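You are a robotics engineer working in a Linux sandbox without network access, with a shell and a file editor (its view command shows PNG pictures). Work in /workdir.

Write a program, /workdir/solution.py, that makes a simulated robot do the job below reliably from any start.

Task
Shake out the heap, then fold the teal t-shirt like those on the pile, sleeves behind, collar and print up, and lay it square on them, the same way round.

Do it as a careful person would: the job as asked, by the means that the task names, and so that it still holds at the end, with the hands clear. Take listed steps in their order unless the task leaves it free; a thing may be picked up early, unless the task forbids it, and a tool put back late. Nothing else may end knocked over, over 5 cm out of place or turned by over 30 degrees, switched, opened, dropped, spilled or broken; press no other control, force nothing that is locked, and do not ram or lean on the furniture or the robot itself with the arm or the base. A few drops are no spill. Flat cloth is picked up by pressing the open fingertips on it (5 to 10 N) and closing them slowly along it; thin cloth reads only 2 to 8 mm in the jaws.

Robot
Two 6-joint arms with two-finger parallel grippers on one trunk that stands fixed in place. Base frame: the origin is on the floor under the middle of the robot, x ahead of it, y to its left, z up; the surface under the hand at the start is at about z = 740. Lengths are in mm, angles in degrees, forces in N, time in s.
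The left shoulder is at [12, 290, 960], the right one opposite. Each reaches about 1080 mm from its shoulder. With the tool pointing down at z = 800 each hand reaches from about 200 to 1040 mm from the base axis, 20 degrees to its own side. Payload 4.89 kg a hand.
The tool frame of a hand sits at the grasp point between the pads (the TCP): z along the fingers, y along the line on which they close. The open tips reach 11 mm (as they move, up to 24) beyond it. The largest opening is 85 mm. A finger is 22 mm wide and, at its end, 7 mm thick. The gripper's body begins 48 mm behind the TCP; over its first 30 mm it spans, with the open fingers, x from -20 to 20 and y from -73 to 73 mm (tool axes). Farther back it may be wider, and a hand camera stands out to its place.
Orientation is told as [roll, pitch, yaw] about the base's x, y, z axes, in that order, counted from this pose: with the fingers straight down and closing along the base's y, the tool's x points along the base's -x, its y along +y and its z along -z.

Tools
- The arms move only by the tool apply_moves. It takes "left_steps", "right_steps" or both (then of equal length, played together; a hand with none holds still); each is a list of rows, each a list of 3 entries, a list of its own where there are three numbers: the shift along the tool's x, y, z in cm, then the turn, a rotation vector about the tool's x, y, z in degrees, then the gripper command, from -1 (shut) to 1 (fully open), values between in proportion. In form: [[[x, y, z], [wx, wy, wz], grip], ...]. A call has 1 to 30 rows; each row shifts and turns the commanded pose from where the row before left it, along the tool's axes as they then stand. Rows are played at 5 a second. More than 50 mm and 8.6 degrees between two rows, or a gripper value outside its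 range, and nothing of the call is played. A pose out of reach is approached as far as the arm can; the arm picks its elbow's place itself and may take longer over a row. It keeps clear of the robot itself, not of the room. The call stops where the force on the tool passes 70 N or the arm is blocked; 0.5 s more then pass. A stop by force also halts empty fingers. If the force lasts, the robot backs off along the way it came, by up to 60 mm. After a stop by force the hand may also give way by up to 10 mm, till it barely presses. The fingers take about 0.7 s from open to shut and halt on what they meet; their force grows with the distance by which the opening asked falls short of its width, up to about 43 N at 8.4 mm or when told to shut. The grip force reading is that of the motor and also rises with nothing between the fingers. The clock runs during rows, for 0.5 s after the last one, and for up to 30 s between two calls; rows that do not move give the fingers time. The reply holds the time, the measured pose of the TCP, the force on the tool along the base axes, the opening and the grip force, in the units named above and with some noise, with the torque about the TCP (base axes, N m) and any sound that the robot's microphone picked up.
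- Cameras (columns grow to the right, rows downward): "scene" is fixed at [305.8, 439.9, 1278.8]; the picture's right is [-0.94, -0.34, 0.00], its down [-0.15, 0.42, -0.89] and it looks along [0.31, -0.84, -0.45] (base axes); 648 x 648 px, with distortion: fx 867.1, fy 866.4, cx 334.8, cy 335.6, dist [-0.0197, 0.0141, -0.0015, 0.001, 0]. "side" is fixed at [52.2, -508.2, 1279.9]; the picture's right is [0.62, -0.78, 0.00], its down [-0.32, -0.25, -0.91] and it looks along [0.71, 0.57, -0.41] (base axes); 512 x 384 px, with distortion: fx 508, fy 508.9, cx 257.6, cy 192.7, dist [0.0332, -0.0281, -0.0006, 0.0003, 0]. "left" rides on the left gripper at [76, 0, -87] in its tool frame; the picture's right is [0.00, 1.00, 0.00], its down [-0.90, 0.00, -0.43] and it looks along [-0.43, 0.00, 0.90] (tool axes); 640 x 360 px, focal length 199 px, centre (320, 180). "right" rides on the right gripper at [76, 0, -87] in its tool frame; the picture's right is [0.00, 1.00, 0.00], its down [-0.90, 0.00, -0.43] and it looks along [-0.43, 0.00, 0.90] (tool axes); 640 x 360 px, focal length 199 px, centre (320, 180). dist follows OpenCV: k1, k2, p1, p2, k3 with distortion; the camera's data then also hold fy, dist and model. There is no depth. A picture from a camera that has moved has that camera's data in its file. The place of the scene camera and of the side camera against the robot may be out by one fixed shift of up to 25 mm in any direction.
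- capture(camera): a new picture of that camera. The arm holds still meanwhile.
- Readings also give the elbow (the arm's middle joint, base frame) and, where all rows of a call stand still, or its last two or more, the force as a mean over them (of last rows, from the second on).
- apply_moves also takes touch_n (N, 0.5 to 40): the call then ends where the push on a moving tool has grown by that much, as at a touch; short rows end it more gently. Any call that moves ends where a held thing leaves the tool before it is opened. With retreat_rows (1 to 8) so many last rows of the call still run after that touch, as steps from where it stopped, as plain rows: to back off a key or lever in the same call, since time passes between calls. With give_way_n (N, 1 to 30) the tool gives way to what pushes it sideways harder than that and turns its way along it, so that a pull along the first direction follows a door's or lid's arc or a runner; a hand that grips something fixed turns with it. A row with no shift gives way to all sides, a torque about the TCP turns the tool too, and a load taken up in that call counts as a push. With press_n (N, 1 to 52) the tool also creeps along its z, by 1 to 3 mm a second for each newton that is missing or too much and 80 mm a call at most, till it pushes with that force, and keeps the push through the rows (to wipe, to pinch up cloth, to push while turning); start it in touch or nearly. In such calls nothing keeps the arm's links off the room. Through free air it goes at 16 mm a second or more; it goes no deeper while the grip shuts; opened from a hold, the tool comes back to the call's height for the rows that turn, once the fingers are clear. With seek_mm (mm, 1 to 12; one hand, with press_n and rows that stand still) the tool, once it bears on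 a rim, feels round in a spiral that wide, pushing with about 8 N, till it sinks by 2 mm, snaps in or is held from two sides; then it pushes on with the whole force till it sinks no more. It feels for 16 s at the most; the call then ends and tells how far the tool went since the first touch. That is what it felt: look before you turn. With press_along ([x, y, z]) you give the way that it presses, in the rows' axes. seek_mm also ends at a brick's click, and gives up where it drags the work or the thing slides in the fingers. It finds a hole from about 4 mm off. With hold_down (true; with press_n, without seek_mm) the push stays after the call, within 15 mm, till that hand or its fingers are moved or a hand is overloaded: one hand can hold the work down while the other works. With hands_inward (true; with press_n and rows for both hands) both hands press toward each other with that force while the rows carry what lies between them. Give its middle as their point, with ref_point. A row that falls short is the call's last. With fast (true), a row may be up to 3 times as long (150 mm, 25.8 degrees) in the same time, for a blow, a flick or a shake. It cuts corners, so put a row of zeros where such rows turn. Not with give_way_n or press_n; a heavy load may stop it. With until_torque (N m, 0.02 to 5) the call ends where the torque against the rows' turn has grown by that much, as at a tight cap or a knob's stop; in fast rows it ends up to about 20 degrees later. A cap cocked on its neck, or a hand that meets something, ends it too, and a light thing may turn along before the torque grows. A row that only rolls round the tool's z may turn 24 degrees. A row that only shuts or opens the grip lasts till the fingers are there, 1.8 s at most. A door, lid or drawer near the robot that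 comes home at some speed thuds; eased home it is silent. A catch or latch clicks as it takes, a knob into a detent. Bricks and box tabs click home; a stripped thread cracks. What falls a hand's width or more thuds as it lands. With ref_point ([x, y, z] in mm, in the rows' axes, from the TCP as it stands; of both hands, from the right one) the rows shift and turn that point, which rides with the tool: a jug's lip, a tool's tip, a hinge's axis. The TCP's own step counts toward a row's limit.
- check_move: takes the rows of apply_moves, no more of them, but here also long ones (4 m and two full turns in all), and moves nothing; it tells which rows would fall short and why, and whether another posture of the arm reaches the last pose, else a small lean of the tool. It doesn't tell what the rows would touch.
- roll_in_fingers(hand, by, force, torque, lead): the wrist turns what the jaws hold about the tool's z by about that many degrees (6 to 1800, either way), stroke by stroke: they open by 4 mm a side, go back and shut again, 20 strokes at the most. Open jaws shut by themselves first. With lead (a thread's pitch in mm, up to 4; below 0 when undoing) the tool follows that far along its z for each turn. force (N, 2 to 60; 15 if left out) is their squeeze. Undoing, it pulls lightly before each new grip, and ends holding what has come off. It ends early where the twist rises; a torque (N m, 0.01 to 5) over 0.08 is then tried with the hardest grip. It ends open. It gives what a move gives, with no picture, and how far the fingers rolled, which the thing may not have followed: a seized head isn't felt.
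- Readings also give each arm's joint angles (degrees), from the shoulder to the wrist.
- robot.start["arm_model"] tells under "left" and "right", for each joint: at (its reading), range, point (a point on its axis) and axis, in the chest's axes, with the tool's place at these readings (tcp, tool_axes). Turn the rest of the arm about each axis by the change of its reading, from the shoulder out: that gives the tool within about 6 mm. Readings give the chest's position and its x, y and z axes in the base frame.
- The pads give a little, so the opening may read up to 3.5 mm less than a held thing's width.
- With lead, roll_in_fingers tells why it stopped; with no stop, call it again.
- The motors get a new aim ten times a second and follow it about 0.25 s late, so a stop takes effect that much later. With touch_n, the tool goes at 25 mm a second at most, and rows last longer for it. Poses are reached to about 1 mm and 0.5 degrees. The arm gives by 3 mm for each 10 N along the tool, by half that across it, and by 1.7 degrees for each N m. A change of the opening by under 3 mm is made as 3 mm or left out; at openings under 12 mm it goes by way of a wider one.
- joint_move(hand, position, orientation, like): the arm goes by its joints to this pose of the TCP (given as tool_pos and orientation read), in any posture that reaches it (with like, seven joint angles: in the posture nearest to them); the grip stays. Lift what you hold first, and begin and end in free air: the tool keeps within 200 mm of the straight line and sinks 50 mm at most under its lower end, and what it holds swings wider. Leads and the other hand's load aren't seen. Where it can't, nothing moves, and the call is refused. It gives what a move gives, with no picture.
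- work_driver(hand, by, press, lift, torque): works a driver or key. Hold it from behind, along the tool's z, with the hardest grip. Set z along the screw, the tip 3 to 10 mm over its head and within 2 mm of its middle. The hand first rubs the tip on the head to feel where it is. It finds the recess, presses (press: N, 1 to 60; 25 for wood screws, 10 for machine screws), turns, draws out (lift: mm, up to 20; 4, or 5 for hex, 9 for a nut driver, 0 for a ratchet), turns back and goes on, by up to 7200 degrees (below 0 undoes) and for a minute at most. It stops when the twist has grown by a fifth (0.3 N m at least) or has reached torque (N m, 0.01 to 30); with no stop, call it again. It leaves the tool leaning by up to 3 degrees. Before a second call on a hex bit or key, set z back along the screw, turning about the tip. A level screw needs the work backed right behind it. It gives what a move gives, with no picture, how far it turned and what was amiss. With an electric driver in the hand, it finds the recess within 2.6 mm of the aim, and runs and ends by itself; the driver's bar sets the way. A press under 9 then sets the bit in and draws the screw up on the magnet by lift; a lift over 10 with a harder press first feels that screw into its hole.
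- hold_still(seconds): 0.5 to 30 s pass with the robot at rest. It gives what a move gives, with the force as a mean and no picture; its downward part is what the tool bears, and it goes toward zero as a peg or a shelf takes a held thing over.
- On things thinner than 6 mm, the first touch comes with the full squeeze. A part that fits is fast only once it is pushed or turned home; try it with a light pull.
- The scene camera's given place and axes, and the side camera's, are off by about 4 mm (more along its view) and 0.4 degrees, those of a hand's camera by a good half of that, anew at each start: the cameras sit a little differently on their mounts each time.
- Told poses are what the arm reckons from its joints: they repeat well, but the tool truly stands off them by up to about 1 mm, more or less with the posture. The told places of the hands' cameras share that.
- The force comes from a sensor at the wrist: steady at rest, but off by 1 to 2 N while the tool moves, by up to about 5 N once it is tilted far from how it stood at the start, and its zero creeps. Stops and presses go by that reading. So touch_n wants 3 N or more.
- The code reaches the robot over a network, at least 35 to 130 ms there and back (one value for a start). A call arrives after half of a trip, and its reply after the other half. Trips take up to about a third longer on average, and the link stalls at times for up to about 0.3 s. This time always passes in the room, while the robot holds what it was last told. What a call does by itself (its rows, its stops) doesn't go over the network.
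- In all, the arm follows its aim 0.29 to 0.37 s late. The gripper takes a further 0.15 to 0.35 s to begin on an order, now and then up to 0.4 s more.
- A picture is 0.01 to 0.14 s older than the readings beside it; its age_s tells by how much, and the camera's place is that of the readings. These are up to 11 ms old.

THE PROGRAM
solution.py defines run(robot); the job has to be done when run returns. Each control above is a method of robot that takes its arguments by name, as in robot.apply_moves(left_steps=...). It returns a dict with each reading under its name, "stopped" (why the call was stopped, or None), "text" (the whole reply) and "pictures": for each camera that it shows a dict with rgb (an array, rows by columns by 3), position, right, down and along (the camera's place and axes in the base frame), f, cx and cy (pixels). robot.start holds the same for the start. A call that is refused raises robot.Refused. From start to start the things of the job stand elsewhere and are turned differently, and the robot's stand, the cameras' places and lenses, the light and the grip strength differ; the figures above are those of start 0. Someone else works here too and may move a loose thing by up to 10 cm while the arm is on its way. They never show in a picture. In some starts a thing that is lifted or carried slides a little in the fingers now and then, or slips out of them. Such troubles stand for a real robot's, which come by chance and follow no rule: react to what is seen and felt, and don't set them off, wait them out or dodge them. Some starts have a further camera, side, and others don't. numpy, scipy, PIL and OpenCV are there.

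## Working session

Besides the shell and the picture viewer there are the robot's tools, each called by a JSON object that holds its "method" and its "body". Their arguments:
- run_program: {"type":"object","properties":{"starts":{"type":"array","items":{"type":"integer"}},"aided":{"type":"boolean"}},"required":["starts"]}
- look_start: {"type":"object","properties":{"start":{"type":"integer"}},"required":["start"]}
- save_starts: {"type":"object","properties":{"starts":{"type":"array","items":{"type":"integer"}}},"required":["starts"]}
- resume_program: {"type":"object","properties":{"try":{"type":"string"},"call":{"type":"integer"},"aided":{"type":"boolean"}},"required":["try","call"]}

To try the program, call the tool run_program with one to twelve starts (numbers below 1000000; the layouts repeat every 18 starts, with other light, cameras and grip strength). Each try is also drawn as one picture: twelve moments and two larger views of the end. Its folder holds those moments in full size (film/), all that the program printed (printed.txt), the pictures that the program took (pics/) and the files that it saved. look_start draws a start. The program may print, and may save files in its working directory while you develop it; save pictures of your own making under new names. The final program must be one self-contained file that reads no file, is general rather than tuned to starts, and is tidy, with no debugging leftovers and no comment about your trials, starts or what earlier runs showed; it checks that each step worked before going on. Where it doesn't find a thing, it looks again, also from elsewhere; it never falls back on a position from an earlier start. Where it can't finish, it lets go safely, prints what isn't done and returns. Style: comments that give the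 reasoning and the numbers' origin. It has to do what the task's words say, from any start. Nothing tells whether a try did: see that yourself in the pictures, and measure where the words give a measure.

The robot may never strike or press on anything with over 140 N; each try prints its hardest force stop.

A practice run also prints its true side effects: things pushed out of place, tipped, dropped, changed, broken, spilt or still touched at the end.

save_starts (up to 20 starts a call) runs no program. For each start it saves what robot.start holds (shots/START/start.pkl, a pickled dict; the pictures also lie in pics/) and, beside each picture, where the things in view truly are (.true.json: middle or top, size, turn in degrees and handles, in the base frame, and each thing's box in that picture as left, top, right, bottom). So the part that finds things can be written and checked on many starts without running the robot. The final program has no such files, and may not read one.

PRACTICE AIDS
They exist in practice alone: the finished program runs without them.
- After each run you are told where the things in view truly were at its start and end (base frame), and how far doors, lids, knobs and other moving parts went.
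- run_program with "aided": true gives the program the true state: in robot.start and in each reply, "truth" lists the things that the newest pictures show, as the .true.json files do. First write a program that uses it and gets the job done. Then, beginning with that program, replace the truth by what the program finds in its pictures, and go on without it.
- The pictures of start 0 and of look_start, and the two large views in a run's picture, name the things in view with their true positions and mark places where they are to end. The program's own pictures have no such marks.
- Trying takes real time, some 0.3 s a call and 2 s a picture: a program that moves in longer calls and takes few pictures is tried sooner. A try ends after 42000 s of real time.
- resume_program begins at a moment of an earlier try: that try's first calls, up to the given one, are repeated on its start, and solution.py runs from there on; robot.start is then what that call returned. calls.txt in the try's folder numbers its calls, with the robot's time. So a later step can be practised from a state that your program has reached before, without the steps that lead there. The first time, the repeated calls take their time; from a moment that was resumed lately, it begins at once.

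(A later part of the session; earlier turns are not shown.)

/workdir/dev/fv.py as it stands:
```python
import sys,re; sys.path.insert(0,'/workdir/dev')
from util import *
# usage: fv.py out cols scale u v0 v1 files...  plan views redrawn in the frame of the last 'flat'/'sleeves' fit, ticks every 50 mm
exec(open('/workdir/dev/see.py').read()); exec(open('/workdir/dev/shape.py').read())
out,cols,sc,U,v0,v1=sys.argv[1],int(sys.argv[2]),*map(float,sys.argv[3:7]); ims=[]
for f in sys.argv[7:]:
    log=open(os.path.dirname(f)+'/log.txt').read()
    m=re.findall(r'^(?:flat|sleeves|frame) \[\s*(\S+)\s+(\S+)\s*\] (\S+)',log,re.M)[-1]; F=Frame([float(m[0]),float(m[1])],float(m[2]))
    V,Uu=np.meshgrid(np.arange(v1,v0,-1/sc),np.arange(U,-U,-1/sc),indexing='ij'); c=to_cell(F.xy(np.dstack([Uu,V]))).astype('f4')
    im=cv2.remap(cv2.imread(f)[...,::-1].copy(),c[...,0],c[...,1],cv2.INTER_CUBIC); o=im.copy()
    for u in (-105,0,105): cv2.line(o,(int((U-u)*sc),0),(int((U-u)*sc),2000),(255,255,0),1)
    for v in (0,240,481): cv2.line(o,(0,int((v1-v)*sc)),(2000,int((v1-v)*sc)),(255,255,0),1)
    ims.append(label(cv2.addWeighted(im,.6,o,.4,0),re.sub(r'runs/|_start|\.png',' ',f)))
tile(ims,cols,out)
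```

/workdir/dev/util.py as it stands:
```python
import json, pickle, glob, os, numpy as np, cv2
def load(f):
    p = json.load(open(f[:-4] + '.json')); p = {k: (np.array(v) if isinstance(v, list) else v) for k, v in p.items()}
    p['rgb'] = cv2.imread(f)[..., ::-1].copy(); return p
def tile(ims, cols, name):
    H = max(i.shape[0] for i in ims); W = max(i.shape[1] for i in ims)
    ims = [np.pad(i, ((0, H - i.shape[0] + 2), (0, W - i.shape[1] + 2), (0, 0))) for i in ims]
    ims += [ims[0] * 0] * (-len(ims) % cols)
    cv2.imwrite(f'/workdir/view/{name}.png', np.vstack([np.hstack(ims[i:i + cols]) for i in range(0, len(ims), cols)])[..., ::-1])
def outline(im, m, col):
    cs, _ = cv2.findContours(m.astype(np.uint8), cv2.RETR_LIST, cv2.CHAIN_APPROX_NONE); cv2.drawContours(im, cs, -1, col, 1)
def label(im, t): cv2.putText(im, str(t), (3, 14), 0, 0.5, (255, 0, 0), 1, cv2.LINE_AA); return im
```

```bash
cd /workdir; for n in 0 1 2 3 4 5 6 8 9 13 15 16; do echo "== $n"; grep -E "^(layout|prior|EMPTY|look|side|packet|end|lean)|SHORT" runs/013_start$n/log.txt | sed "s/'//g; s/, None//g; s/ L\[.*ends.*top\(.*neck.*\]\)$/&/" | awk '/^side/{sub(/ L\[.*/,"")} {print}' | cut -c1-250; done
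```

```text
== 0
layout 0 {rounds: 4, opening: 32, lean: (20, 35), hemclose: 90, sweep: 0, halflean: 30, release: 36, inset: 18, carry: 56, hem: 0, strokes: (70, 0), from: 68, pull: 14, iron: 15} {sleeve: 212.0, hem: 170}
prior [244.  -1.] -8 0.51 spill 0.00 collar:0.0/0.0 shoulder:0.0/0.0 sleeve:0.3/0.2 side:1.0/0.8 hem:0.9/0.9
side 1 edges {sleeve: 237, hem: 164} lines {hem: 84, sleeve: 106} [sleeve, hem]
side 1 edges {sleeve: 107, hem: 99} lines {hem: 84, sleeve: 106} []
side -1 edges {sleeve: -206, hem: -154} lines {hem: -73, sleeve: -104} [sleeve, hem]
side -1 edges {sleeve: -106, hem: -99} lines {hem: -73, sleeve: -104} []
packet L[108, 107, 104] R[-102, -103, -102] ends[[-26, -26, -16, -17, -13], [226, 214, 220, 219, 227]] top 778.0 neck [10. 27.]
end L[96, 96, 91] R[-101, -107, -90] ends[[-32, -29, -23, -24, -28], [217, 219, 216, 214, 210]] top 815.0 neck [  4. 171.] [array([  1., -89.])]
end L[94, 96, 91] R[-104, -113, -90] ends[[-32, -29, -23, -24, -28], [217, 219, 217, 214, 212]] top 815.0 neck [ -1. 169.] [array([ -2., -90.])]
== 1
layout 1 {rounds: 4, opening: 32, lean: (20, 35), hemclose: 0, sweep: 0, halflean: 30, release: 36, inset: 12, carry: 50, hem: 12, strokes: (70, 0), from: 68, pull: 14, iron: 19} {sleeve: 212.0, hem: 182}
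     SHORT left 17
prior [153. 197.] -12 0.51 spill 0.00 collar:0.0/0.0 shoulder:0.0/0.0 sleeve:0.2/0.1 side:1.0/0.9 hem:0.9/0.9
side 1 edges {sleeve: 213, hem: 176} lines {hem: 90, sleeve: 106} [sleeve, hem]
side 1 edges {sleeve: 111, hem: 100} lines {hem: 90, sleeve: 106} []
side -1 edges {sleeve: -215, hem: -166} lines {hem: -87, sleeve: -101} [sleeve, hem]
side -1 edges {sleeve: -106, hem: -104} lines {hem: -87, sleeve: -101} []
     SHORT left 8
     SHORT left 58
     SHORT right 40
packet L[111, 112, 109] R[-99, -100, -100] ends[[-20, -24, -30, -29, -30], [222, 205, 207, 205, 225]] top 778.0 neck [14. 31.]
end L[94, 98, 90] R[-101, -101, -88] ends[[-21, -22, -25, -25, -26], [217, 219, 217, 214, 210]] top 824.0 neck [  5. 176.] [array([ -1., -91.])]
end L[96, 97, 93] R[-100, -101, -87] ends[[-27, -26, -25, -25, -26], [217, 219, 216, 214, 210]] top 820.0 neck [ 11. 172.] [array([  1., -95.])]
== 2
layout 2 {rounds: 4, opening: 32, lean: (20, 35), hemclose: 90, sweep: 13, halflean: 42, release: 36, inset: 12, carry: 50, hem: 12, strokes: (45,), from: 68, pull: 14, iron: 23} {sleeve: 212.0, hem: 182}
prior [146.   9.] -10 0.41 spill 0.00 collar:0.0/0.0 shoulder:0.0/0.0 sleeve:0.1/0.1 side:0.8/0.5 hem:1.0/0.9
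side 1 edges {sleeve: 211, hem: 171} lines {hem: 93, sleeve: 105} [sleeve, hem]
side 1 edges {sleeve: 95, hem: 97} lines {hem: 93, sleeve: 105} []
side -1 edges {sleeve: -209, hem: -151} lines {hem: -83, sleeve: -117} [sleeve, hem]
side -1 edges {sleeve: -67, hem: -94} lines {hem: -83, sleeve: -117} []
packet L[99, 102, 99] R[-94, -95, -96] ends[[-25, -23, -21, -21, -22], [227, 219, 220, 218, 228]] top 776.0 neck [ 4. 24.]
end L[105, 109, 101] R[-94, -106, -101] ends[[-23, -18, -14, -19, -24], [217, 219, 216, 213, 212]] top 814.0 neck [  4. 188.] [array([  2., -77.])]
end L[105, 110, 101] R[-94, -109, -103] ends[[-23, -18, -14, -19, -24], [217, 219, 216, 214, 212]] top 813.0 neck [  5. 187.] [array([  3., -77.])]
== 3
layout 3 {rounds: 4, opening: 32, lean: (10, 35), hemclose: 0, sweep: 0, halflean: 42, release: 36, inset: 18, carry: 56, hem: 0, strokes: (45,), from: 68, pull: 14, iron: 15} {sleeve: 212.0, hem: 170}
prior [142.  -4.] -9 0.52 spill 0.00 collar:0.0/0.0 shoulder:0.0/0.0 sleeve:0.3/0.2 side:1.0/0.8 hem:0.9/0.9
side 1 edges {sleeve: 211, hem: 172} lines {hem: 81, sleeve: 107} [sleeve, hem]
side 1 edges {sleeve: 103, hem: 101} lines {hem: 81, sleeve: 107} []
side -1 edges {sleeve: -213, hem: -168} lines {hem: -99, sleeve: -109} [sleeve, hem]
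side -1 edges {sleeve: -117, hem: -104} lines {hem: -99, sleeve: -109} []
packet L[103, 105, 99] R[-103, -110, -107] ends[[-6, -23, -23, -21, -15], [220, 201, 205, 211, 229]] top 790.0 neck [19. 38.]
end L[93, 96, 88] R[-106, -107, -91] ends[[-20, -20, -19, -24, -26], [216, 219, 216, 214, 211]] top 835.0 neck [ 14. 171.] [array([  4., -82.])]
end L[94, 98, 88] R[-105, -105, -91] ends[[-22, -20, -19, -25, -27], [216, 219, 216, 214, 211]] top 834.0 neck [ 18. 171.] [array([  6., -84.])]
== 4
layout 4 {rounds: 4, opening: 32, lean: (10, 35), hemclose: 90, sweep: 0, halflean: 30, release: 50, inset: 12, carry: 50, hem: 12, strokes: (70, 0), from: 68, pull: 14, iron: 19} {sleeve: 212.0, hem: 170}
prior [392.  -7.] -7 0.50 spill 0.00 collar:0.0/0.0 shoulder:0.0/0.0 sleeve:0.4/0.1 side:0.9/0.7 hem:0.9/0.9
side 1 edges {sleeve: 222, hem: 161} lines {hem: 85, sleeve: 106} [sleeve, hem]
side 1 edges {sleeve: 106, hem: 98} lines {hem: 85, sleeve: 106} []
side -1 edges {sleeve: -213, hem: -159} lines {hem: -75, sleeve: -107} [sleeve, hem]
side -1 edges {sleeve: -113, hem: -98} lines {hem: -75, sleeve: -107} []
packet L[101, 100, 95] R[-105, -110, -107] ends[[-14, -35, -2, -32, -21], [215, 193, 196, 198, 219]] top 780.0 neck [ 5. 29.]
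end L[103, 111, 112] R[-107, -116, -95] ends[[-12, -8, -14, -16, -20], [217, 219, 216, 215, 212]] top 825.0 neck [ -8. 182.] [array([ -0., -71.])]
end L[103, 111, 117] R[-107, -117, -97] ends[[-13, -10, -16, -20, -22], [217, 219, 217, 217, 212]] top 823.0 neck [-10. 181.] [array([ -3., -76.])]
== 5
layout 5 {rounds: 4, opening: 32, lean: (10, 35), hemclose: 0, sweep: 17, halflean: 30, release: 50, inset: 12, carry: 50, hem: 12, strokes: (70, 0), from: 68, pull: 14, iron: 23} {sleeve: 212.0, hem: 182}
prior [290. 133.] -9 0.47 spill 0.00 collar:0.0/0.0 shoulder:0.0/0.0 sleeve:0.3/0.2 side:0.9/0.5 hem:0.9/0.9
side 1 edges {sleeve: 190, hem: 172} lines {hem: 92, sleeve: 106} [sleeve, hem]
side 1 edges {sleeve: 103, hem: 102} lines {hem: 92, sleeve: 106} []
side -1 edges {sleeve: -211, hem: -154} lines {hem: -73, sleeve: -108} [sleeve, hem]
side -1 edges {sleeve: -89, hem: -93} lines {hem: -73, sleeve: -108} []
== 6
layout 6 {rounds: 4, opening: 38, lean: (20, 35), hemclose: 90, sweep: 0, halflean: 42, release: 50, inset: 18, carry: 56, hem: 0, strokes: (45,), from: 68, pull: 22, iron: 15} {sleeve: 212.0, hem: 182}
prior [245. 130.] -13 0.43 spill 0.00 collar:0.0/0.0 shoulder:0.0/0.0 sleeve:0.1/0.1 side:0.9/0.6 hem:1.0/0.9
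side 1 edges {sleeve: 207, hem: 173} lines {hem: 106, sleeve: 106} [sleeve, hem]
side 1 edges {sleeve: 111, hem: 115} lines {hem: 106, sleeve: 106} []
side -1 edges {sleeve: -211, hem: -143} lines {hem: -67, sleeve: -100} [sleeve, hem]
side -1 edges {sleeve: -109, hem: -100} lines {hem: -67, sleeve: -100} [hem]
side -1 edges {sleeve: -113, hem: -107} lines {hem: -67, sleeve: -100} [hem]
side -1 edges {sleeve: -113, hem: -103} lines {hem: -67, sleeve: -100} [hem]
== 8
layout 8 {rounds: 4, opening: 38, lean: (20, 35), hemclose: 0, sweep: 13, halflean: 42, release: 50, inset: 12, carry: 50, hem: 12, strokes: (45,), from: 68, pull: 22, iron: 19} {sleeve: 212.0, hem: 170}
prior [216. 174.] -9 0.46 spill 0.00 collar:0.0/0.0 shoulder:0.0/0.0 sleeve:0.3/0.2 side:0.9/0.6 hem:0.8/0.9
side 1 edges {sleeve: 199, hem: 171} lines {hem: 82, sleeve: 106} [sleeve, hem]
side 1 edges {sleeve: 105, hem: 100} lines {hem: 82, sleeve: 106} []
side -1 edges {sleeve: -219, hem: -161} lines {hem: -93, sleeve: -107} [sleeve, hem]
side -1 edges {sleeve: -73, hem: -115} lines {hem: -93, sleeve: -107} []
     SHORT left 33
     SHORT right 23
     SHORT left 83
     SHORT right 73
packet L[102, 103, 101] R[-100, -112, -109] ends[[-9, -6, -9, -6, -13], [230, 228, 230, 227, 239]] top 774.0 neck [ 4. 29.]
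end L[93, 101, 88] R[-105, -120, -98] ends[[10, 7, 9, -9, -8], [208, 219, 207, 211, 205]] top 823.0 neck [ -3. 205.] []
end L[96, 102, 90] R[-102, -114, -99] ends[[8, 4, 7, -8, -7], [206, 216, 205, 208, 205]] top 824.0 neck [  6. 206.] []
== 9
layout 9 {rounds: 4, opening: 38, lean: (20, 35), hemclose: 90, sweep: 0, halflean: 30, release: 36, inset: 12, carry: 50, hem: 12, strokes: (70, 0), from: 68, pull: 22, iron: 23} {sleeve: 212.0, hem: 170}
prior [132.  77.] -8 0.52 spill 0.00 collar:0.0/0.0 shoulder:0.0/0.0 sleeve:0.3/0.2 side:0.9/0.8 hem:0.9/0.9
side 1 edges {sleeve: 215, hem: 167} lines {hem: 83, sleeve: 106} [sleeve, hem]
side 1 edges {sleeve: 111, hem: 101} lines {hem: 83, sleeve: 106} []
side -1 edges {sleeve: -199, hem: -157} lines {hem: -73, sleeve: -101} [sleeve, hem]
side -1 edges {sleeve: -111, hem: -102} lines {hem: -73, sleeve: -101} [hem]
side -1 edges {sleeve: -115, hem: -125} lines {hem: -73, sleeve: -101} [hem]
side -1 edges {sleeve: -115, hem: -107} lines {hem: -73, sleeve: -101} [hem]
== 13
layout 13 {rounds: 4, opening: 38, lean: (10, 35), hemclose: 0, sweep: 0, halflean: 30, release: 36, inset: 18, carry: 56, hem: 0, strokes: (70, 0), from: 68, pull: 22, iron: 15} {sleeve: 212.0, hem: 182}
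prior [293. 129.] -9 0.51 spill 0.00 collar:0.0/0.0 shoulder:0.0/0.0 sleeve:0.2/0.2 side:0.9/0.8 hem:0.9/0.9
side 1 edges {sleeve: 215, hem: 173} lines {hem: 89, sleeve: 106} [sleeve, hem]
side 1 edges {sleeve: 113, hem: 101} lines {hem: 89, sleeve: 106} []
side -1 edges {sleeve: -221, hem: -165} lines {hem: -80, sleeve: -99} [sleeve, hem]
side -1 edges {sleeve: -109, hem: -99} lines {hem: -80, sleeve: -99} []
packet L[111, 110, 105] R[-99, -102, -101] ends[[-28, -32, -5, -34, -28], [226, 211, 207, 206, 224]] top 779.0 neck [14. 32.]
end L[96, 98, 92] R[-106, -110, -90] ends[[-33, -30, -19, -35, -37], [218, 219, 217, 215, 211]] top 815.0 neck [ -1. 159.] [array([  -5., -103.])]
end L[96, 99, 94] R[-109, -109, -90] ends[[-29, -28, -23, -36, -37], [218, 220, 217, 215, 211]] top 823.0 neck [-24. 154.] [array([ -13., -114.])]
== 15
layout 15 {rounds: 4, opening: 38, lean: (10, 35), hemclose: 90, sweep: 17, halflean: 42, release: 36, inset: 12, carry: 50, hem: 12, strokes: (45,), from: 68, pull: 22, iron: 19} {sleeve: 212.0, hem: 182}
prior [140.  20.] -9 0.50 spill 0.00 collar:0.0/0.0 shoulder:0.0/0.0 sleeve:0.1/0.2 side:0.9/0.9 hem:1.0/0.9
side 1 edges {sleeve: 205, hem: 165} lines {hem: 96, sleeve: 106} [sleeve, hem]
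side 1 edges {sleeve: 111, hem: 109} lines {hem: 96, sleeve: 106} []
side -1 edges {sleeve: -207, hem: -155} lines {hem: -71, sleeve: -100} [sleeve, hem]
side -1 edges {sleeve: -95, hem: -95} lines {hem: -71, sleeve: -100} []
packet L[97, 99, 97] R[-97, -101, -101] ends[[-4, -18, -2, -28, -18], [224, 212, 212, 208, 224]] top 776.0 neck [-6. 30.]
end L[95, 105, 88] R[-103, -119, -112] ends[[-16, 2, -17, -14, -9], [216, 218, 215, 214, 211]] top 826.0 neck [ 13. 214.] [array([  3., -48.])]
end L[95, 103, 88] R[-103, -155, -118] ends[[14, 14, 7, 10, 9], [216, 220, 217, 226, 211]] top 839.0 neck [-125.  195.] []
== 16
layout 16 {rounds: 4, opening: 38, lean: (10, 35), hemclose: 0, sweep: 0, halflean: 42, release: 36, inset: 12, carry: 50, hem: 12, strokes: (45,), from: 68, pull: 22, iron: 23} {sleeve: 212.0, hem: 170}
prior [240. 144.] -7 0.51 spill 0.00 collar:0.0/0.0 shoulder:0.0/0.0 sleeve:0.3/0.1 side:1.0/0.9 hem:0.9/0.9
side 1 edges {sleeve: 204, hem: 174} lines {hem: 86, sleeve: 106} [sleeve, hem]
side 1 edges {sleeve: 112, hem: 106} lines {hem: 86, sleeve: 106} []
side -1 edges {sleeve: -212, hem: -158} lines {hem: -63, sleeve: -98} [sleeve, hem]
side -1 edges {sleeve: -100, hem: -98} lines {hem: -63, sleeve: -98} [hem]
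side -1 edges {sleeve: -108, hem: -99} lines {hem: -63, sleeve: -98} [hem]
side -1 edges {sleeve: -108, hem: -114} lines {hem: -63, sleeve: -98} [hem]
```

```bash
cd /workdir; for n in 0 1 2 3 4 5 6 8 9 13 15 16; do echo $n $(ls runs/013_start$n/ | grep '^v' | tr '\n' ' '); done; python3 dev/fv.py a 6 0.62 235 -50 510 $(for n in 0 1 2 3 4 5 6 8 9 13 15 16; do ls runs/013_start$n/v0[46]*.png; done)
```

```text
0 v01_look.png v02_strip.png v03_look.png v04_look.png v05_look.png v06_look.png v07_look.png v08_end.png v09_end.png
1 v01_look.png v02_strip.png v03_look.png v04_look.png v05_look.png v06_look.png v07_look.png v08_end.png v09_end.png
2 v01_look.png v02_strip.png v03_look.png v04_look.png v05_look.png v06_look.png v07_look.png v08_end.png v09_end.png
3 v01_look.png v02_strip.png v03_look.png v04_look.png v05_look.png v06_look.png v07_look.png v08_end.png v09_end.png
4 v01_look.png v02_strip.png v03_look.png v04_look.png v05_look.png v06_look.png v07_look.png v08_end.png v09_end.png
5 v01_look.png v02_strip.png v03_look.png v04_look.png v05_look.png v06_look.png
6 v01_look.png v02_strip.png v03_look.png v04_look.png v05_look.png v06_look.png v07_look.png v08_look.png
8 v01_look.png v02_strip.png v03_look.png v04_look.png v05_look.png v06_look.png v07_look.png v08_end.png v09_end.png
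9 v01_look.png v02_strip.png v03_look.png v04_look.png v05_look.png v06_look.png v07_look.png v08_look.png
13 v01_look.png v02_strip.png v03_look.png v04_look.png v05_look.png v06_look.png v07_look.png v08_end.png v09_end.png
15 v01_look.png v02_strip.png v03_look.png v04_look.png v05_look.png v06_look.png v07_look.png v08_end.png v09_end.png
16 v01_look.png v02_strip.png v03_look.png v04_look.png v05_look.png v06_look.png v07_look.png v08_look.png
```

View /workdir/view/a.png

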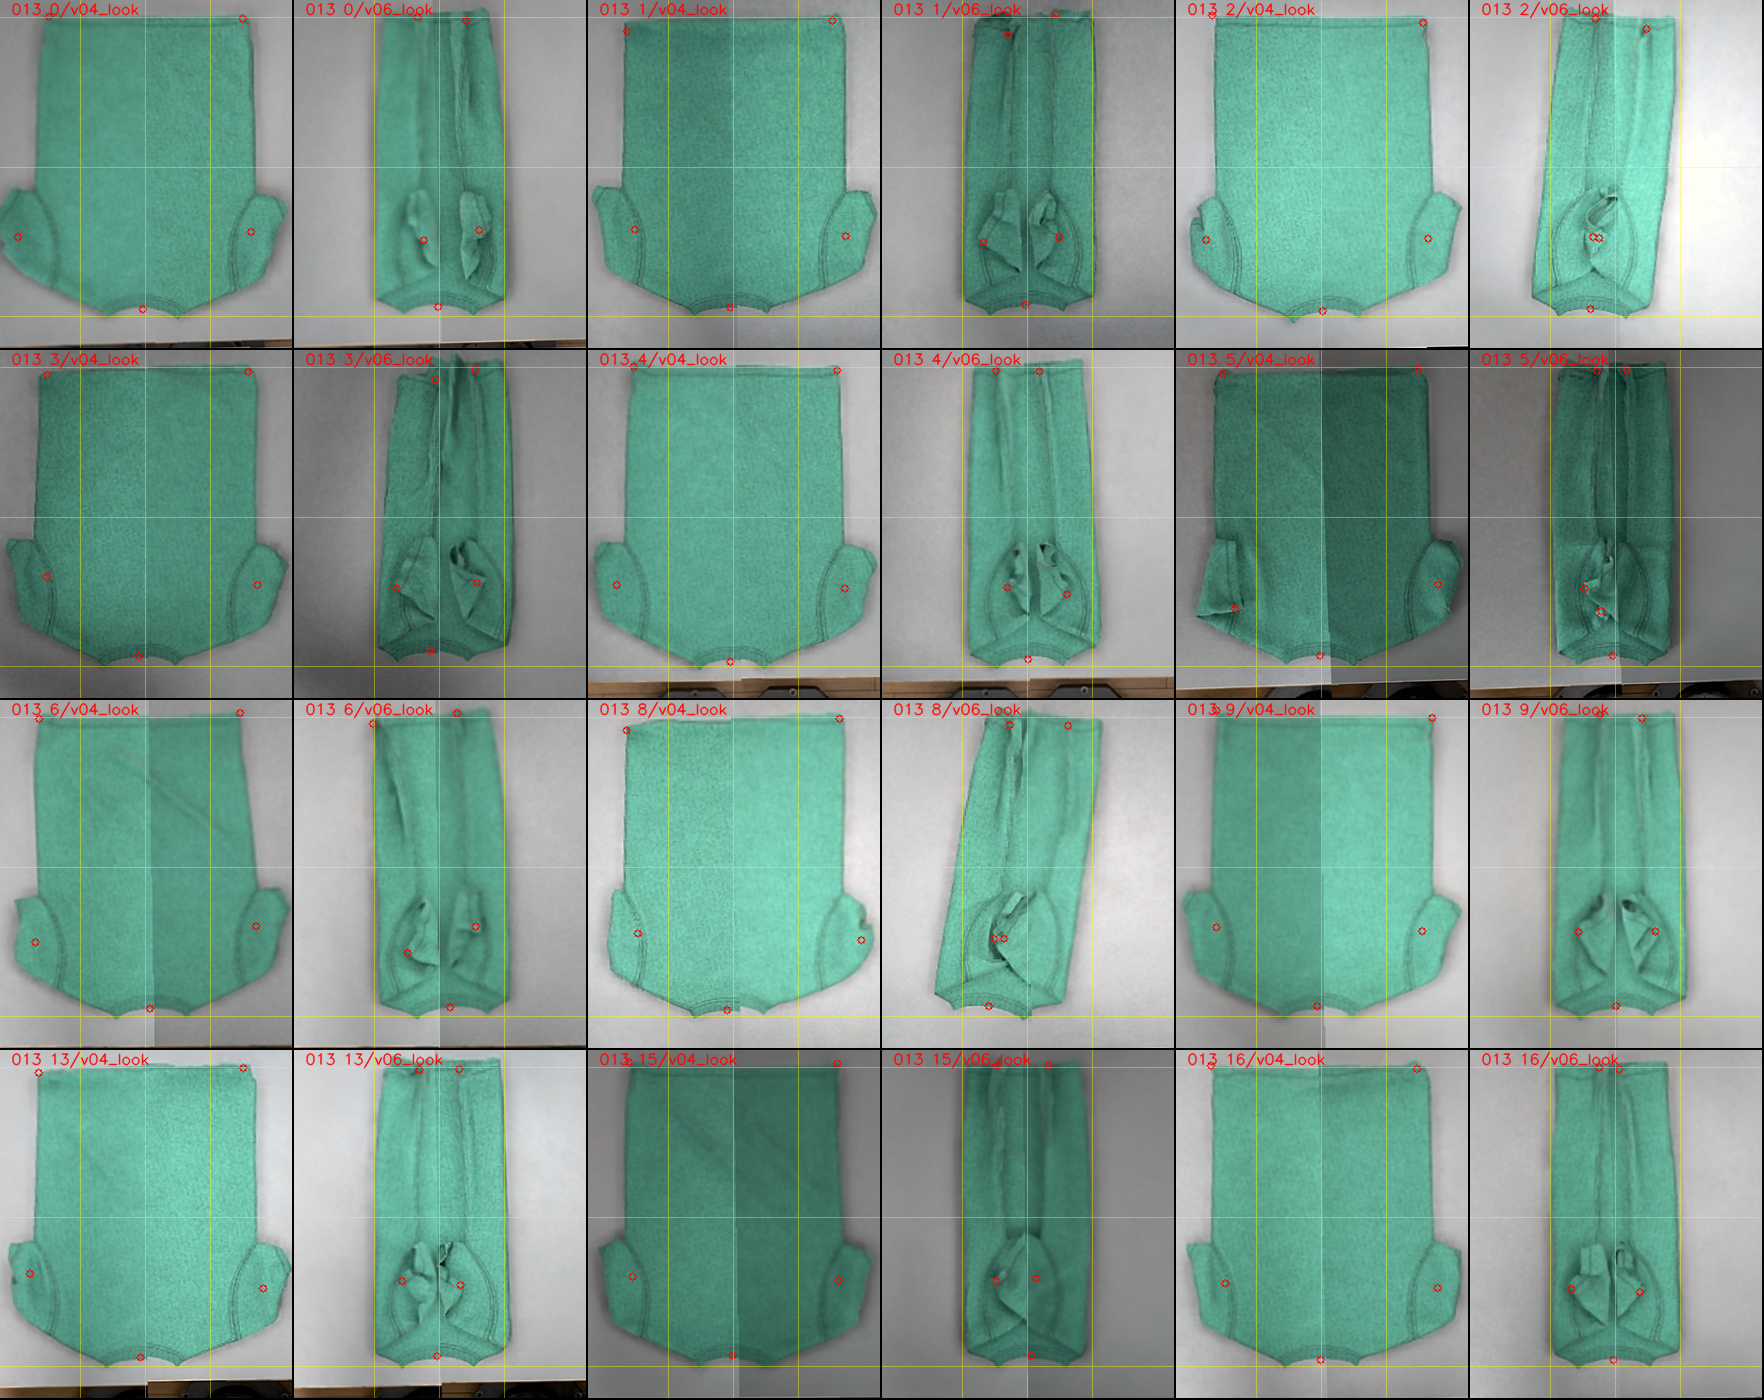

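```bash
cd /workdir; wc -l dev/*.py; cat dev/job.py
```

```text
   134 dev/arms.py
    56 dev/base.py
    16 dev/dry.py
    14 dev/e1.py
    32 dev/e2.py
    75 dev/e3.py
   182 dev/e4.py
   180 dev/e5.py
   104 dev/e6.py
    15 dev/ev.py
    59 dev/fake.py
    19 dev/fake2.py
    19 dev/fake3.py
    14 dev/fv.py
   336 dev/job.py
   110 dev/job0.py
   313 dev/job1.py
   321 dev/job2.py
    46 dev/kin.py
    46 dev/log.py
     9 dev/m.py
    16 dev/mont.py
    13 dev/mv.py
    21 dev/ortho0.py
    19 dev/p1.py
    13 dev/pv.py
    26 dev/scene.py
    80 dev/see.py
   113 dev/shape.py
     7 dev/t1.py
     9 dev/t2.py
    10 dev/t3.py
    31 dev/t4.py
    18 dev/t5.py
    16 dev/t6.py
    25 dev/t7.py
    15 dev/t8.py
    10 dev/tab.py
    12 dev/util.py
     8 dev/var.py
    11 dev/z.py
  2573 total

PILE_Z = 779.0
GEAR = (4.0, -43.0)
WIDTH = {'sleeve': 212.0, 'hem': 194.0}

def filled(polygon):
    return cv2.fillPoly(np.zeros(GRID_X.shape, np.uint8), [np.round(to_cell(polygon)).astype(np.int32)], 1) > 0

def gears(view):
    labels, n = ndimage.label(ndimage.binary_fill_holes(view.yellow))
    sizes = np.bincount(labels.ravel())[1:] * CELL ** 2
    return [GRID[labels == i + 1].mean(0) for i in np.argsort(-sizes) if sizes[i] > 3500]

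def find_pile(view):
    fits = []
    for gear in gears(view):
        piece = view.cloth & (np.linalg.norm(GRID - gear, axis=-1) < 230)
        fits.append(Fit(piece, FOLDED, anchor=(GEAR, gear)))
    return max((fit for fit in fits if fit.share() > 0.55), key=Fit.share, default=None)

def near_edge(view, pile):
    top = cv2.morphologyEx((view.grey | grow(view.cloth, 20)).astype(np.uint8), cv2.MORPH_OPEN, disc(10)) > 0
    column, row = to_cell(pile.origin).astype(int)
    edge = np.median([GRID_X[row + np.argmin(top[row:, c]), c] for c in range(column - 250, column, 4)])
    return float(np.clip(edge, pile.origin[0] - 260, pile.origin[0] - 150))

def hover(xy, z):
    return pose(np.asarray(xy) - [25, 0], z, 0, (-5, 0), OPEN)

class Job:
    def __init__(self, robot):
        self.arms = Arms(robot)

    # ---- looking
    def wide_pictures(self, shift=(0, 0)):
        a = self.arms
        a.move({h: pose(np.add(shift, (560, 220 * SIDE[h])), 1200, 0, (tilt, 0), OPEN) for h, tilt in zip(HANDS, (5, -15))}, step=100)
        return [a.picture(h) for h in HANDS]

    def search(self, find, what):
        for shift in ((0, 0), (130, 100), (-100, -120), (0, 250)):
            pictures = self.wide_pictures(shift)
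            found = find(pictures)
            if found is not None:
                return found, pictures
        raise Lost(what + ' is nowhere to be seen')

    def look_at_pile(self, xy):
        a = self.arms
        a.move({'right': hover(xy, 1080), 'left': pose((480, max(300, xy[1] + 600)), 1120, 0, UPRIGHT, OPEN)}, step=100)
        return a.picture('right')

    def locate_pile(self, xy):
        view = View([self.look_at_pile(xy)], PILE_Z)
        pile = find_pile(view)
        if pile is None:
            pile, _ = self.search(lambda pictures: find_pile(View(pictures, PILE_Z)), 'the pile')
        self.pile = Frame(pile.origin, pile.angle + 1.0)
        self.middle = max(pile.xy(FOLDED.corners)[:, 1].max() + 300, 0)
        say('pile', np.round(pile.origin), round(pile.angle, 1), round(pile.share(), 2), 'truth', PILE.get('centre'), PILE.get('yaw'), 'middle', round(self.middle)) #DEV

    def survey(self):
        pile, pictures = self.search(lambda pictures: find_pile(View(pictures, PILE_Z)), 'the pile')
        view = View(pictures)
        self.near = near_edge(view, pile)
        say('near', self.near) #DEV
        self.locate_pile(pile.origin)
        mask = self.shirt_in(view)
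        return self.find_shirt() if mask is None else GRID[mask].mean(0)

    def shirt_in(self, view):
        return view.largest(view.cloth & ~grow(filled(self.pile.xy(FOLDED.corners)), 35))

    def find_shirt(self):
        mask, _ = self.search(lambda pictures: self.shirt_in(View(pictures)), 'the shirt')
        return GRID[mask].mean(0)

    def see_shirt(self, xy, z=1150, hands=HANDS, height=TABLE_Z + 5):
        a = self.arms
        for _ in range(3):
            xy = np.clip(xy, (380, self.pile.origin[1] + 60), (780, 380))
            a.move({h: hover(xy + [0, 140 * SIDE[h] * (len(hands) - 1)], z) for h in hands}, step=110)
            view = View([a.picture(h) for h in hands], height)
            mask = self.shirt_in(view)
            if mask is not None and view.seen[grow(mask, 6)].all():
                break
            say('look again') #DEV
            if mask is None and len(hands) == 1:
                raise Trouble('the shirt is not where it was')
            xy, z = self.find_shirt() if mask is None else GRID[mask].mean(0), z + 60
        if mask is None:
            raise Trouble('the shirt is not where it was')
        self.printed = (mask & view.yellow).sum() * CELL ** 2 > 1500
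        show(view, 'look', TRUTH.get('own_corners', []) + [TRUTH['neck']] if TRUTH else []) #DEV
        return mask

    # ---- handling
    def let_go(self, hands=HANDS, opening=30):
        a = self.arms
        a.move({h: pose(opening=opening) for h in hands}, {'step': 35, **{h: pose(z=a.tip(h)[2] + 60) for h in hands}})

    def check_hold(self, hands=HANDS):
        if not all(self.arms.holds(h) for h in hands):
            raise Trouble('the cloth is not in the fingers')

    def grasp(self, spots, inward, opening, **options):
        """Returns how far inside the spots the fingers had to go."""
        a = self.arms
        for deeper in (0, 8):
            a.pinch({h: (xy + deeper * inward[h], closing) for h, (xy, closing) in spots.items()}, opening + deeper, **options)
            if all(a.holds(h) for h in spots):
                return deeper
            say('EMPTY') #DEV
            self.let_go(list(spots))
        raise Trouble('the fingers closed on nothing')

    def shake(self, hands, stroke):
        p = {h: self.arms.tip(h) for h in hands}
        self.arms.move(*[{h: pose(p[h][:2] + f * np.array(stroke[:2]), p[h][2] + f * stroke[2]) for h in hands} for f in (1, 0, 1, 0)], {'rows': 2}, step=140)
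        self.check_hold(hands)

    def pair(self):
        """Poses for both hands that keep the cloth between them as taut and untwisted as it was taken."""
        a = self.arms
        line = a.tip('left')[:2] - a.tip('right')[:2]
        yaws = {h: a.aim[h][3] + 90 - heading(line) for h in HANDS}

        def at(xy, z, angle=0.0, tilt=0.0, more=0.0, aside=0.0):
            half = (np.linalg.norm(line) + more) / 2 * unit(angle + 90)
            return {h: pose(np.asarray(xy) + SIDE[h] * half, z, yaws[h] + angle, tilt * unit(angle) + (h == 'left') * aside * unit(angle - 90)) for h in HANDS}
        return at

    # ---- shaking out
    def open_out(self, spot, outward):
        a, near, y = self.arms, self.near, self.middle
        self.grasp({'right': (spot, outward + 90)}, {'right': -unit(outward)}, 55, thick=6, over=150)
        start, way = np.array([max(near + 20, 350), min(y + 120, 200)]), unit(-25)
        a.move({'right': pose(z=950)}, {'right': pose(start + [60, -20], 1290, 60, UPRIGHT)}, step=80)
        self.shake(['right'], (0, 0, -100))
        a.move({'right': pose(start, 1280)}, {'rows': 2}, {'right': pose(start + 530 * way, 770)}, step=60)
        self.check_hold(['right'])
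        a.move({'left': hover(start + 130 * way, 1130)}, step=110)
        view = View([a.picture('left')])
        mask = self.shirt_in(view)
        if mask is None:
            raise Trouble('the shirt is not where it was laid')
        held, cloth = a.tip('right')[:2], GRID[mask]
        away = np.linalg.norm(cloth - held, axis=1)
        end = cloth[away > away.max() - 30].mean(0)
        say('strip length', away.max()); show(view, 'strip', [end]) #DEV
        if away.max() < 280:
            raise Trouble('the shirt has not come apart')
        self.grasp({'left': (end, heading(end - held) + 90)}, {'left': unit(heading(held - end))}, 55, thick=6)
        at = self.pair()
        a.move({h: pose(z=a.tip(h)[2] + 100) for h in HANDS}, at((near + 380, y), 1110, more=5), step=80)
        self.shake(HANDS, (100, 0, 0))
        a.move(at((near + 430, y), 1085, more=5), {'rows': 2}, at((near + 130, y), 785, more=5), at((near + 70, y), 755, more=5), step=60)
        self.check_hold()
        self.let_go()
        return (near + 230, y), 0

    def open_heap(self, xy):
        self.arms.move({'left': pose((400, 540), 1120, 0, UPRIGHT, OPEN)}, step=100)
        return self.open_out(*loose_end(self.see_shirt(xy, 1030, ['right'], TABLE_Z + 4)))

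    def hang_by(self, fit, point):
        a, y = self.arms, self.middle
        sides = sorted((1, -1), key=lambda s: -fit.xy((s * point[0], point[1]))[1])
        spots = {h: (fit.xy((s * point[0], point[1])), fit.angle + V['hemclose']) for h, s in zip(HANDS, sides)}
        self.grasp(spots, {h: unit(heading(fit.xy((0, 240)) - spots[h][0])) for h in HANDS}, 45)
        at = self.pair()
        start, end = max(self.near - 50, 340), max(self.near + 485, 850)
        here = (a.tip('left') + a.tip('right'))[:2] / 2
        a.move({h: pose(z=800) for h in HANDS}, at(((here[0] + start) / 2 + 60, y), 1000), at((start + 30, y), 1290), step=80)
        self.shake(HANDS, (100, 0, 0))
        a.move(at((start, y), 1235), {'rows': 4}, step=60)
        a.picture('left'); a.picture('scene') #DEV
        a.move(at((end - 40, y), 775), at((end, y), 749), step=60)
        self.check_hold()
        a.move({h: pose(z=743) for h in HANDS}, {'rows': 2})
        out = {h: unit(90 * SIDE[h]) if V['hemclose'] else unit(0) for h in HANDS}
        a.move({h: pose(opening=20) for h in HANDS}, {h: pose(a.aim[h][:2] + 10 * out[h], opening=40) for h in HANDS}, {h: pose(a.aim[h][:2] + 20 * out[h]) for h in HANDS}, {'rows': 2}, {'step': 35, **{h: pose(z=805) for h in HANDS}})
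        return (end - 225, y), 0 if point[1] > 240 else 180

    def spread(self, xy):
        xy, expected = self.open_heap(xy)
        for _ in range(V.get('rounds', 8)):
            mask = self.see_shirt(xy)
            xy, fit = GRID[mask].mean(0), Fit(mask, TEE)
            top = fit.share('collar') > 0.5 and min(fit.share('shoulder', s) for s in (1, -1)) > 0.45
            say('free', np.round(fit.origin), round(fit.angle), f'{fit.share():.2f} spill {fit.spill:.2f}', parts(fit), 'printed', self.printed) #DEV
            if not top:
                fit = Fit(mask, TEE, expected)
                say('prior', np.round(fit.origin), round(fit.angle), f'{fit.share():.2f} spill {fit.spill:.2f}', parts(fit)) #DEV
            sides = sorted(fit.share('side', s) for s in (1, -1))
            hem = min(fit.share('hem', s) for s in (1, -1)) > 0.4 and sides[1] > 0.5 and (top or sides[0] > 0.3)
            if top and hem and self.printed == (abs(fit.angle) < 90):
                s = 1 if self.printed else -1
                self.arms.move({'left': pose((400, 540), 1120, 0, UPRIGHT, OPEN)}, step=100)
                xy, expected = self.open_out(fit.xy((s * 200, 175)), fit.angle + s * 60)
            elif top and hem and not self.printed and abs(fit.angle) < 20 and fit.spill < 0.05:
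                return fit, mask
            elif hem:
                xy, expected = self.hang_by(fit, (158, 463) if V['hemclose'] else (162, 460))
            elif top:
                xy, expected = self.hang_by(fit, (135, 62))
            else:
                xy, expected = self.open_heap(xy)
        raise Trouble('the shirt does not come to lie flat')

    # ---- folding
    def turn_over(self, ends, way, lean, land, rise, brush):
        a = self.arms
        starts = {h: a.aim[h].copy() for h in ends}
        legs = []
        for phi in np.linspace(0, np.pi, 8)[1:]:
            part = (1 - np.cos(phi)) / 2
            legs.append({})
            for h, start in starts.items():
                d = ends[h] - start[:2]
                z = (1 - part) * max(start[2], TABLE_Z + 4) + part * (TABLE_Z + land[h]) + rise * np.linalg.norm(d) / 2 * np.sin(phi)
                legs[-1][h] = pose(start[:2] + part * d, z, tilt=start[4:6] - phi / np.pi * (lean[h] + start[4:6] @ way) * way)
        a.move(*legs, step=70)
        a.move({h: pose(opening=30) for h in ends}, {'rows': 2}, {'step': 20, **{h: pose(ends[h] + brush * way, TABLE_Z + land[h] + 4) for h in ends}},
               {h: pose(ends[h] + (brush + 20) * way, TABLE_Z + 90) for h in ends})

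    def fold_side(self, shirt, mask, s, lines):
        """lines: part -> the u at which the fold is to lie"""
        a, way, opening = self.arms, -s * shirt.axes[0], V['opening']
        hands = dict(zip(('hem', 'sleeve'), HANDS[::s]))
        for attempt in range(4):
            outline = Outline(mask, shirt)
            rows = {'sleeve': 135.0, 'hem': outline.end(1, s * 100) - 22}
            edges = {part: outline.side(s, v) for part, v in rows.items()}
            parts_out = [part for part in rows if s * (edges[part] - lines[part]) > 28]
            say('side', s, 'edges', {k: round(v) for k, v in edges.items()}, 'lines', {k: round(v) for k, v in lines.items()}, parts_out, profile(outline)) #DEV
            if not parts_out:
                return mask
            if attempt == 3:
                break
            ends = {}
            for part in parts_out:
                h = hands[part]
                spot = shirt.xy((edges[part] - s * (opening / 2 - 2), rows[part]))
                if not ends:
                    a.move({k: pose(spot + 100 * way, 950) if k == h else pose((380, shirt.origin[1] + 450 * SIDE[k]), 1150) for k in HANDS}, step=110)
                else:
                    first = hands['sleeve']
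                    a.move({first: pose(shirt.xy((s * 180, 135)), TABLE_Z + 45)}, {first: pose(shirt.xy((s * 165, 135)), tilt=-35 * way)})
                    a.move({h: pose(spot, 950, 0, UPRIGHT)}, step=110)
                deeper = self.grasp({h: (spot, shirt.angle + 90)}, {h: way}, opening)
                taken, drawn = opening - 2 + 1.5 * deeper, 0.3 * opening
                ends[h] = shirt.xy((2 * (lines[part] + s * drawn) - (edges[part] - s * taken), rows[part]))
            self.turn_over(ends, way, {hands['hem']: V['lean'][0], hands['sleeve']: 35},
                           {hands['hem']: 13 + V['lean'][0] / 5, hands['sleeve']: 27}, 0.75, 40)
            if V['sweep'] and 'sleeve' in parts_out:
                h, u = hands['sleeve'], lines['sleeve']
                a.move({hands['hem']: pose((380, shirt.origin[1] + 450 * s), 1150, 0, UPRIGHT)}, {h: pose(shirt.xy((u - s * 12, 122)), TABLE_Z + 80, tilt=UPRIGHT, opening=SHUT)}, {'step': 30, h: pose(z=TABLE_Z + V['sweep'])},
                       {'step': 25, h: pose(shirt.xy((u - s * 150, 122)))}, {h: pose(z=TABLE_Z + 80)}, step=80)
            mask = self.see_shirt(shirt.xy((0, 240)))
        raise Trouble('the side does not stay folded')

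    def fold_sides(self, shirt, mask):
        rows = {'hem': 460, 'sleeve': 135}
        outline = Outline(mask, shirt)
        centre = (outline.side_line(1, 250, 440) + outline.side_line(-1, 250, 440)) / 2
        say('frame', np.round(shirt.origin), round(shirt.angle, 1), 'centre', centre(135).round(), centre(460).round()) #DEV
        mask = self.fold_side(shirt, mask, 1, {'hem': centre(460) + WIDTH['hem'] / 2, 'sleeve': centre(250) / 2 + WIDTH['sleeve'] / 2})
        edge = Outline(mask, shirt).side_line(1, 70, 450)
        mask = self.fold_side(shirt, mask, -1, {part: edge(v) - WIDTH[part] for part, v in rows.items()})
        outline = Outline(mask, shirt)
        left, right = outline.side_line(1, 70, 450), outline.side_line(-1, 70, 450)
        if not (192 < (left - right)(135) < 232 and 150 < (left - right)(460) < 225):
            raise Trouble('the folded shirt has the wrong width')
        centre = (left + right) / 2
        return Frame(shirt.xy((centre(0), 0)), shirt.angle + np.degrees(np.arctan(centre.deriv()(0)))), mask

    def fold_half(self, strip, mask):
        outline = Outline(mask, strip)
        hem = {h: outline.end(1, 70 * SIDE[h]) for h in HANDS}
        half = max(72, np.mean([SIDE[h] * outline.side(SIDE[h], hem[h] - 28) for h in HANDS]) - 20)
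        collar = min(outline.end(-1, u) for u in (55, -55))
        deeper = self.grasp({h: (strip.xy((half * SIDE[h], hem[h] - 20)), strip.angle) for h in HANDS}, {h: -strip.axes[1] for h in HANDS}, 40, thick=8)
        ends = {h: strip.xy((half * SIDE[h], collar + V['hem'] + 1.5 * deeper)) for h in HANDS}
        self.turn_over(ends, -strip.axes[1], {h: V['halflean'] for h in HANDS}, {h: 26 for h in HANDS}, 0.7, 30)

    # ---- stacking
    def stack(self, strip):
        a = self.arms
        self.locate_pile(self.pile.origin)
        mask = self.see_shirt(strip.xy((0, 190)), 1130, height=TABLE_Z + 15)
        outline, pile = Outline(mask, strip), self.pile
        say('packet', profile(outline)) #DEV
        us = np.arange(-75, 76, 15.0)
        fold = np.polynomial.Polynomial.fit(us, [outline.end(1, u) for u in us], 1).convert()
        v = fold(0)
        left, right = (outline.side(s, v - 40) for s in (1, -1))
        size = np.ptp(outline.uv, axis=0)
        if not (size[0] < 250 and 215 < size[1] < 310 and left - right > 175 and mask.sum() * CELL ** 2 > 0.75 * size.prod()):
            raise Trouble('the half fold is not square')
        u = (left + right) / 2
        self.grasp({h: (strip.xy((u + 75 * SIDE[h], fold(u + 75 * SIDE[h]) - V['inset'])), strip.angle) for h in HANDS}, {h: -strip.axes[1] for h in HANDS}, V['carry'], thick=13)
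        at = self.pair()
        a.move(at(strip.xy((u, v - 50)), 850, strip.angle), at(strip.xy((u, v - 130)), PILE_Z + 270, strip.angle), step=60)
        self.check_hold()
        a.move(at(pile.xy((0, 125)), PILE_Z + 245, pile.angle, aside=10), {'rows': 4}, step=55)
        self.check_hold()
        a.picture('right'); a.picture('scene') #DEV
        a.move(at(pile.xy((0, -65)), PILE_Z + 55, pile.angle, aside=22), at(pile.xy((0, -102)), PILE_Z + 26, pile.angle, aside=22), step=50)
        self.let_go(opening=V['release'])
        self.inspect() #DEV
        for v in V['strokes']:
            def both(u, z):
                return {h: pose(pile.xy((u * SIDE[h], v)), z, pile.angle - 90 * SIDE[h], (h == 'left') * 20 * unit(pile.angle - 90), SHUT) for h in HANDS}
            a.move(both(V['from'], PILE_Z + 90), step=90)
            a.move(both(V['from'], PILE_Z + V['iron']), {'rows': 1}, step=30)
            a.move(both(V['from'] + V['pull'], PILE_Z + V['iron']), step=8)
            a.move(both(V['from'] + V['pull'], PILE_Z + 90))
        self.inspect() #DEV

    def inspect(self): #DEV
        a, pile = self.arms, self.pile #DEV
        a.move({h: pose(a.tip(h)[:2] + [60, 150 * (h == 'left')], 950) for h in HANDS}, step=100) #DEV
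        view = View([self.look_at_pile(pile.origin)], PILE_Z + 18) #DEV
        show(view, 'end', TRUTH['own_corners'] + [TRUTH['neck']] if TRUTH else [], [pile.xy(FOLDED.corners)]); a.picture('scene') #DEV
        say('end', profile(Outline(view.largest(view.cloth), Frame(pile.xy((0, -120)), pile.angle))), [pile.uv(g).round() for g in gears(view)]) #DEV
        for dy in (-60, 70): a.move({'right': hover(pile.origin + [10, dy], 1020)}, step=100); a.picture('right') #DEV

@guarded #DEV
def run(robot):
    choose(robot) #DEV
    job = Job(robot)
    strip, mask = job.fold_sides(*job.spread(job.survey()))
    job.fold_half(strip, mask)
    job.stack(strip)
    print('done') #DEV
```

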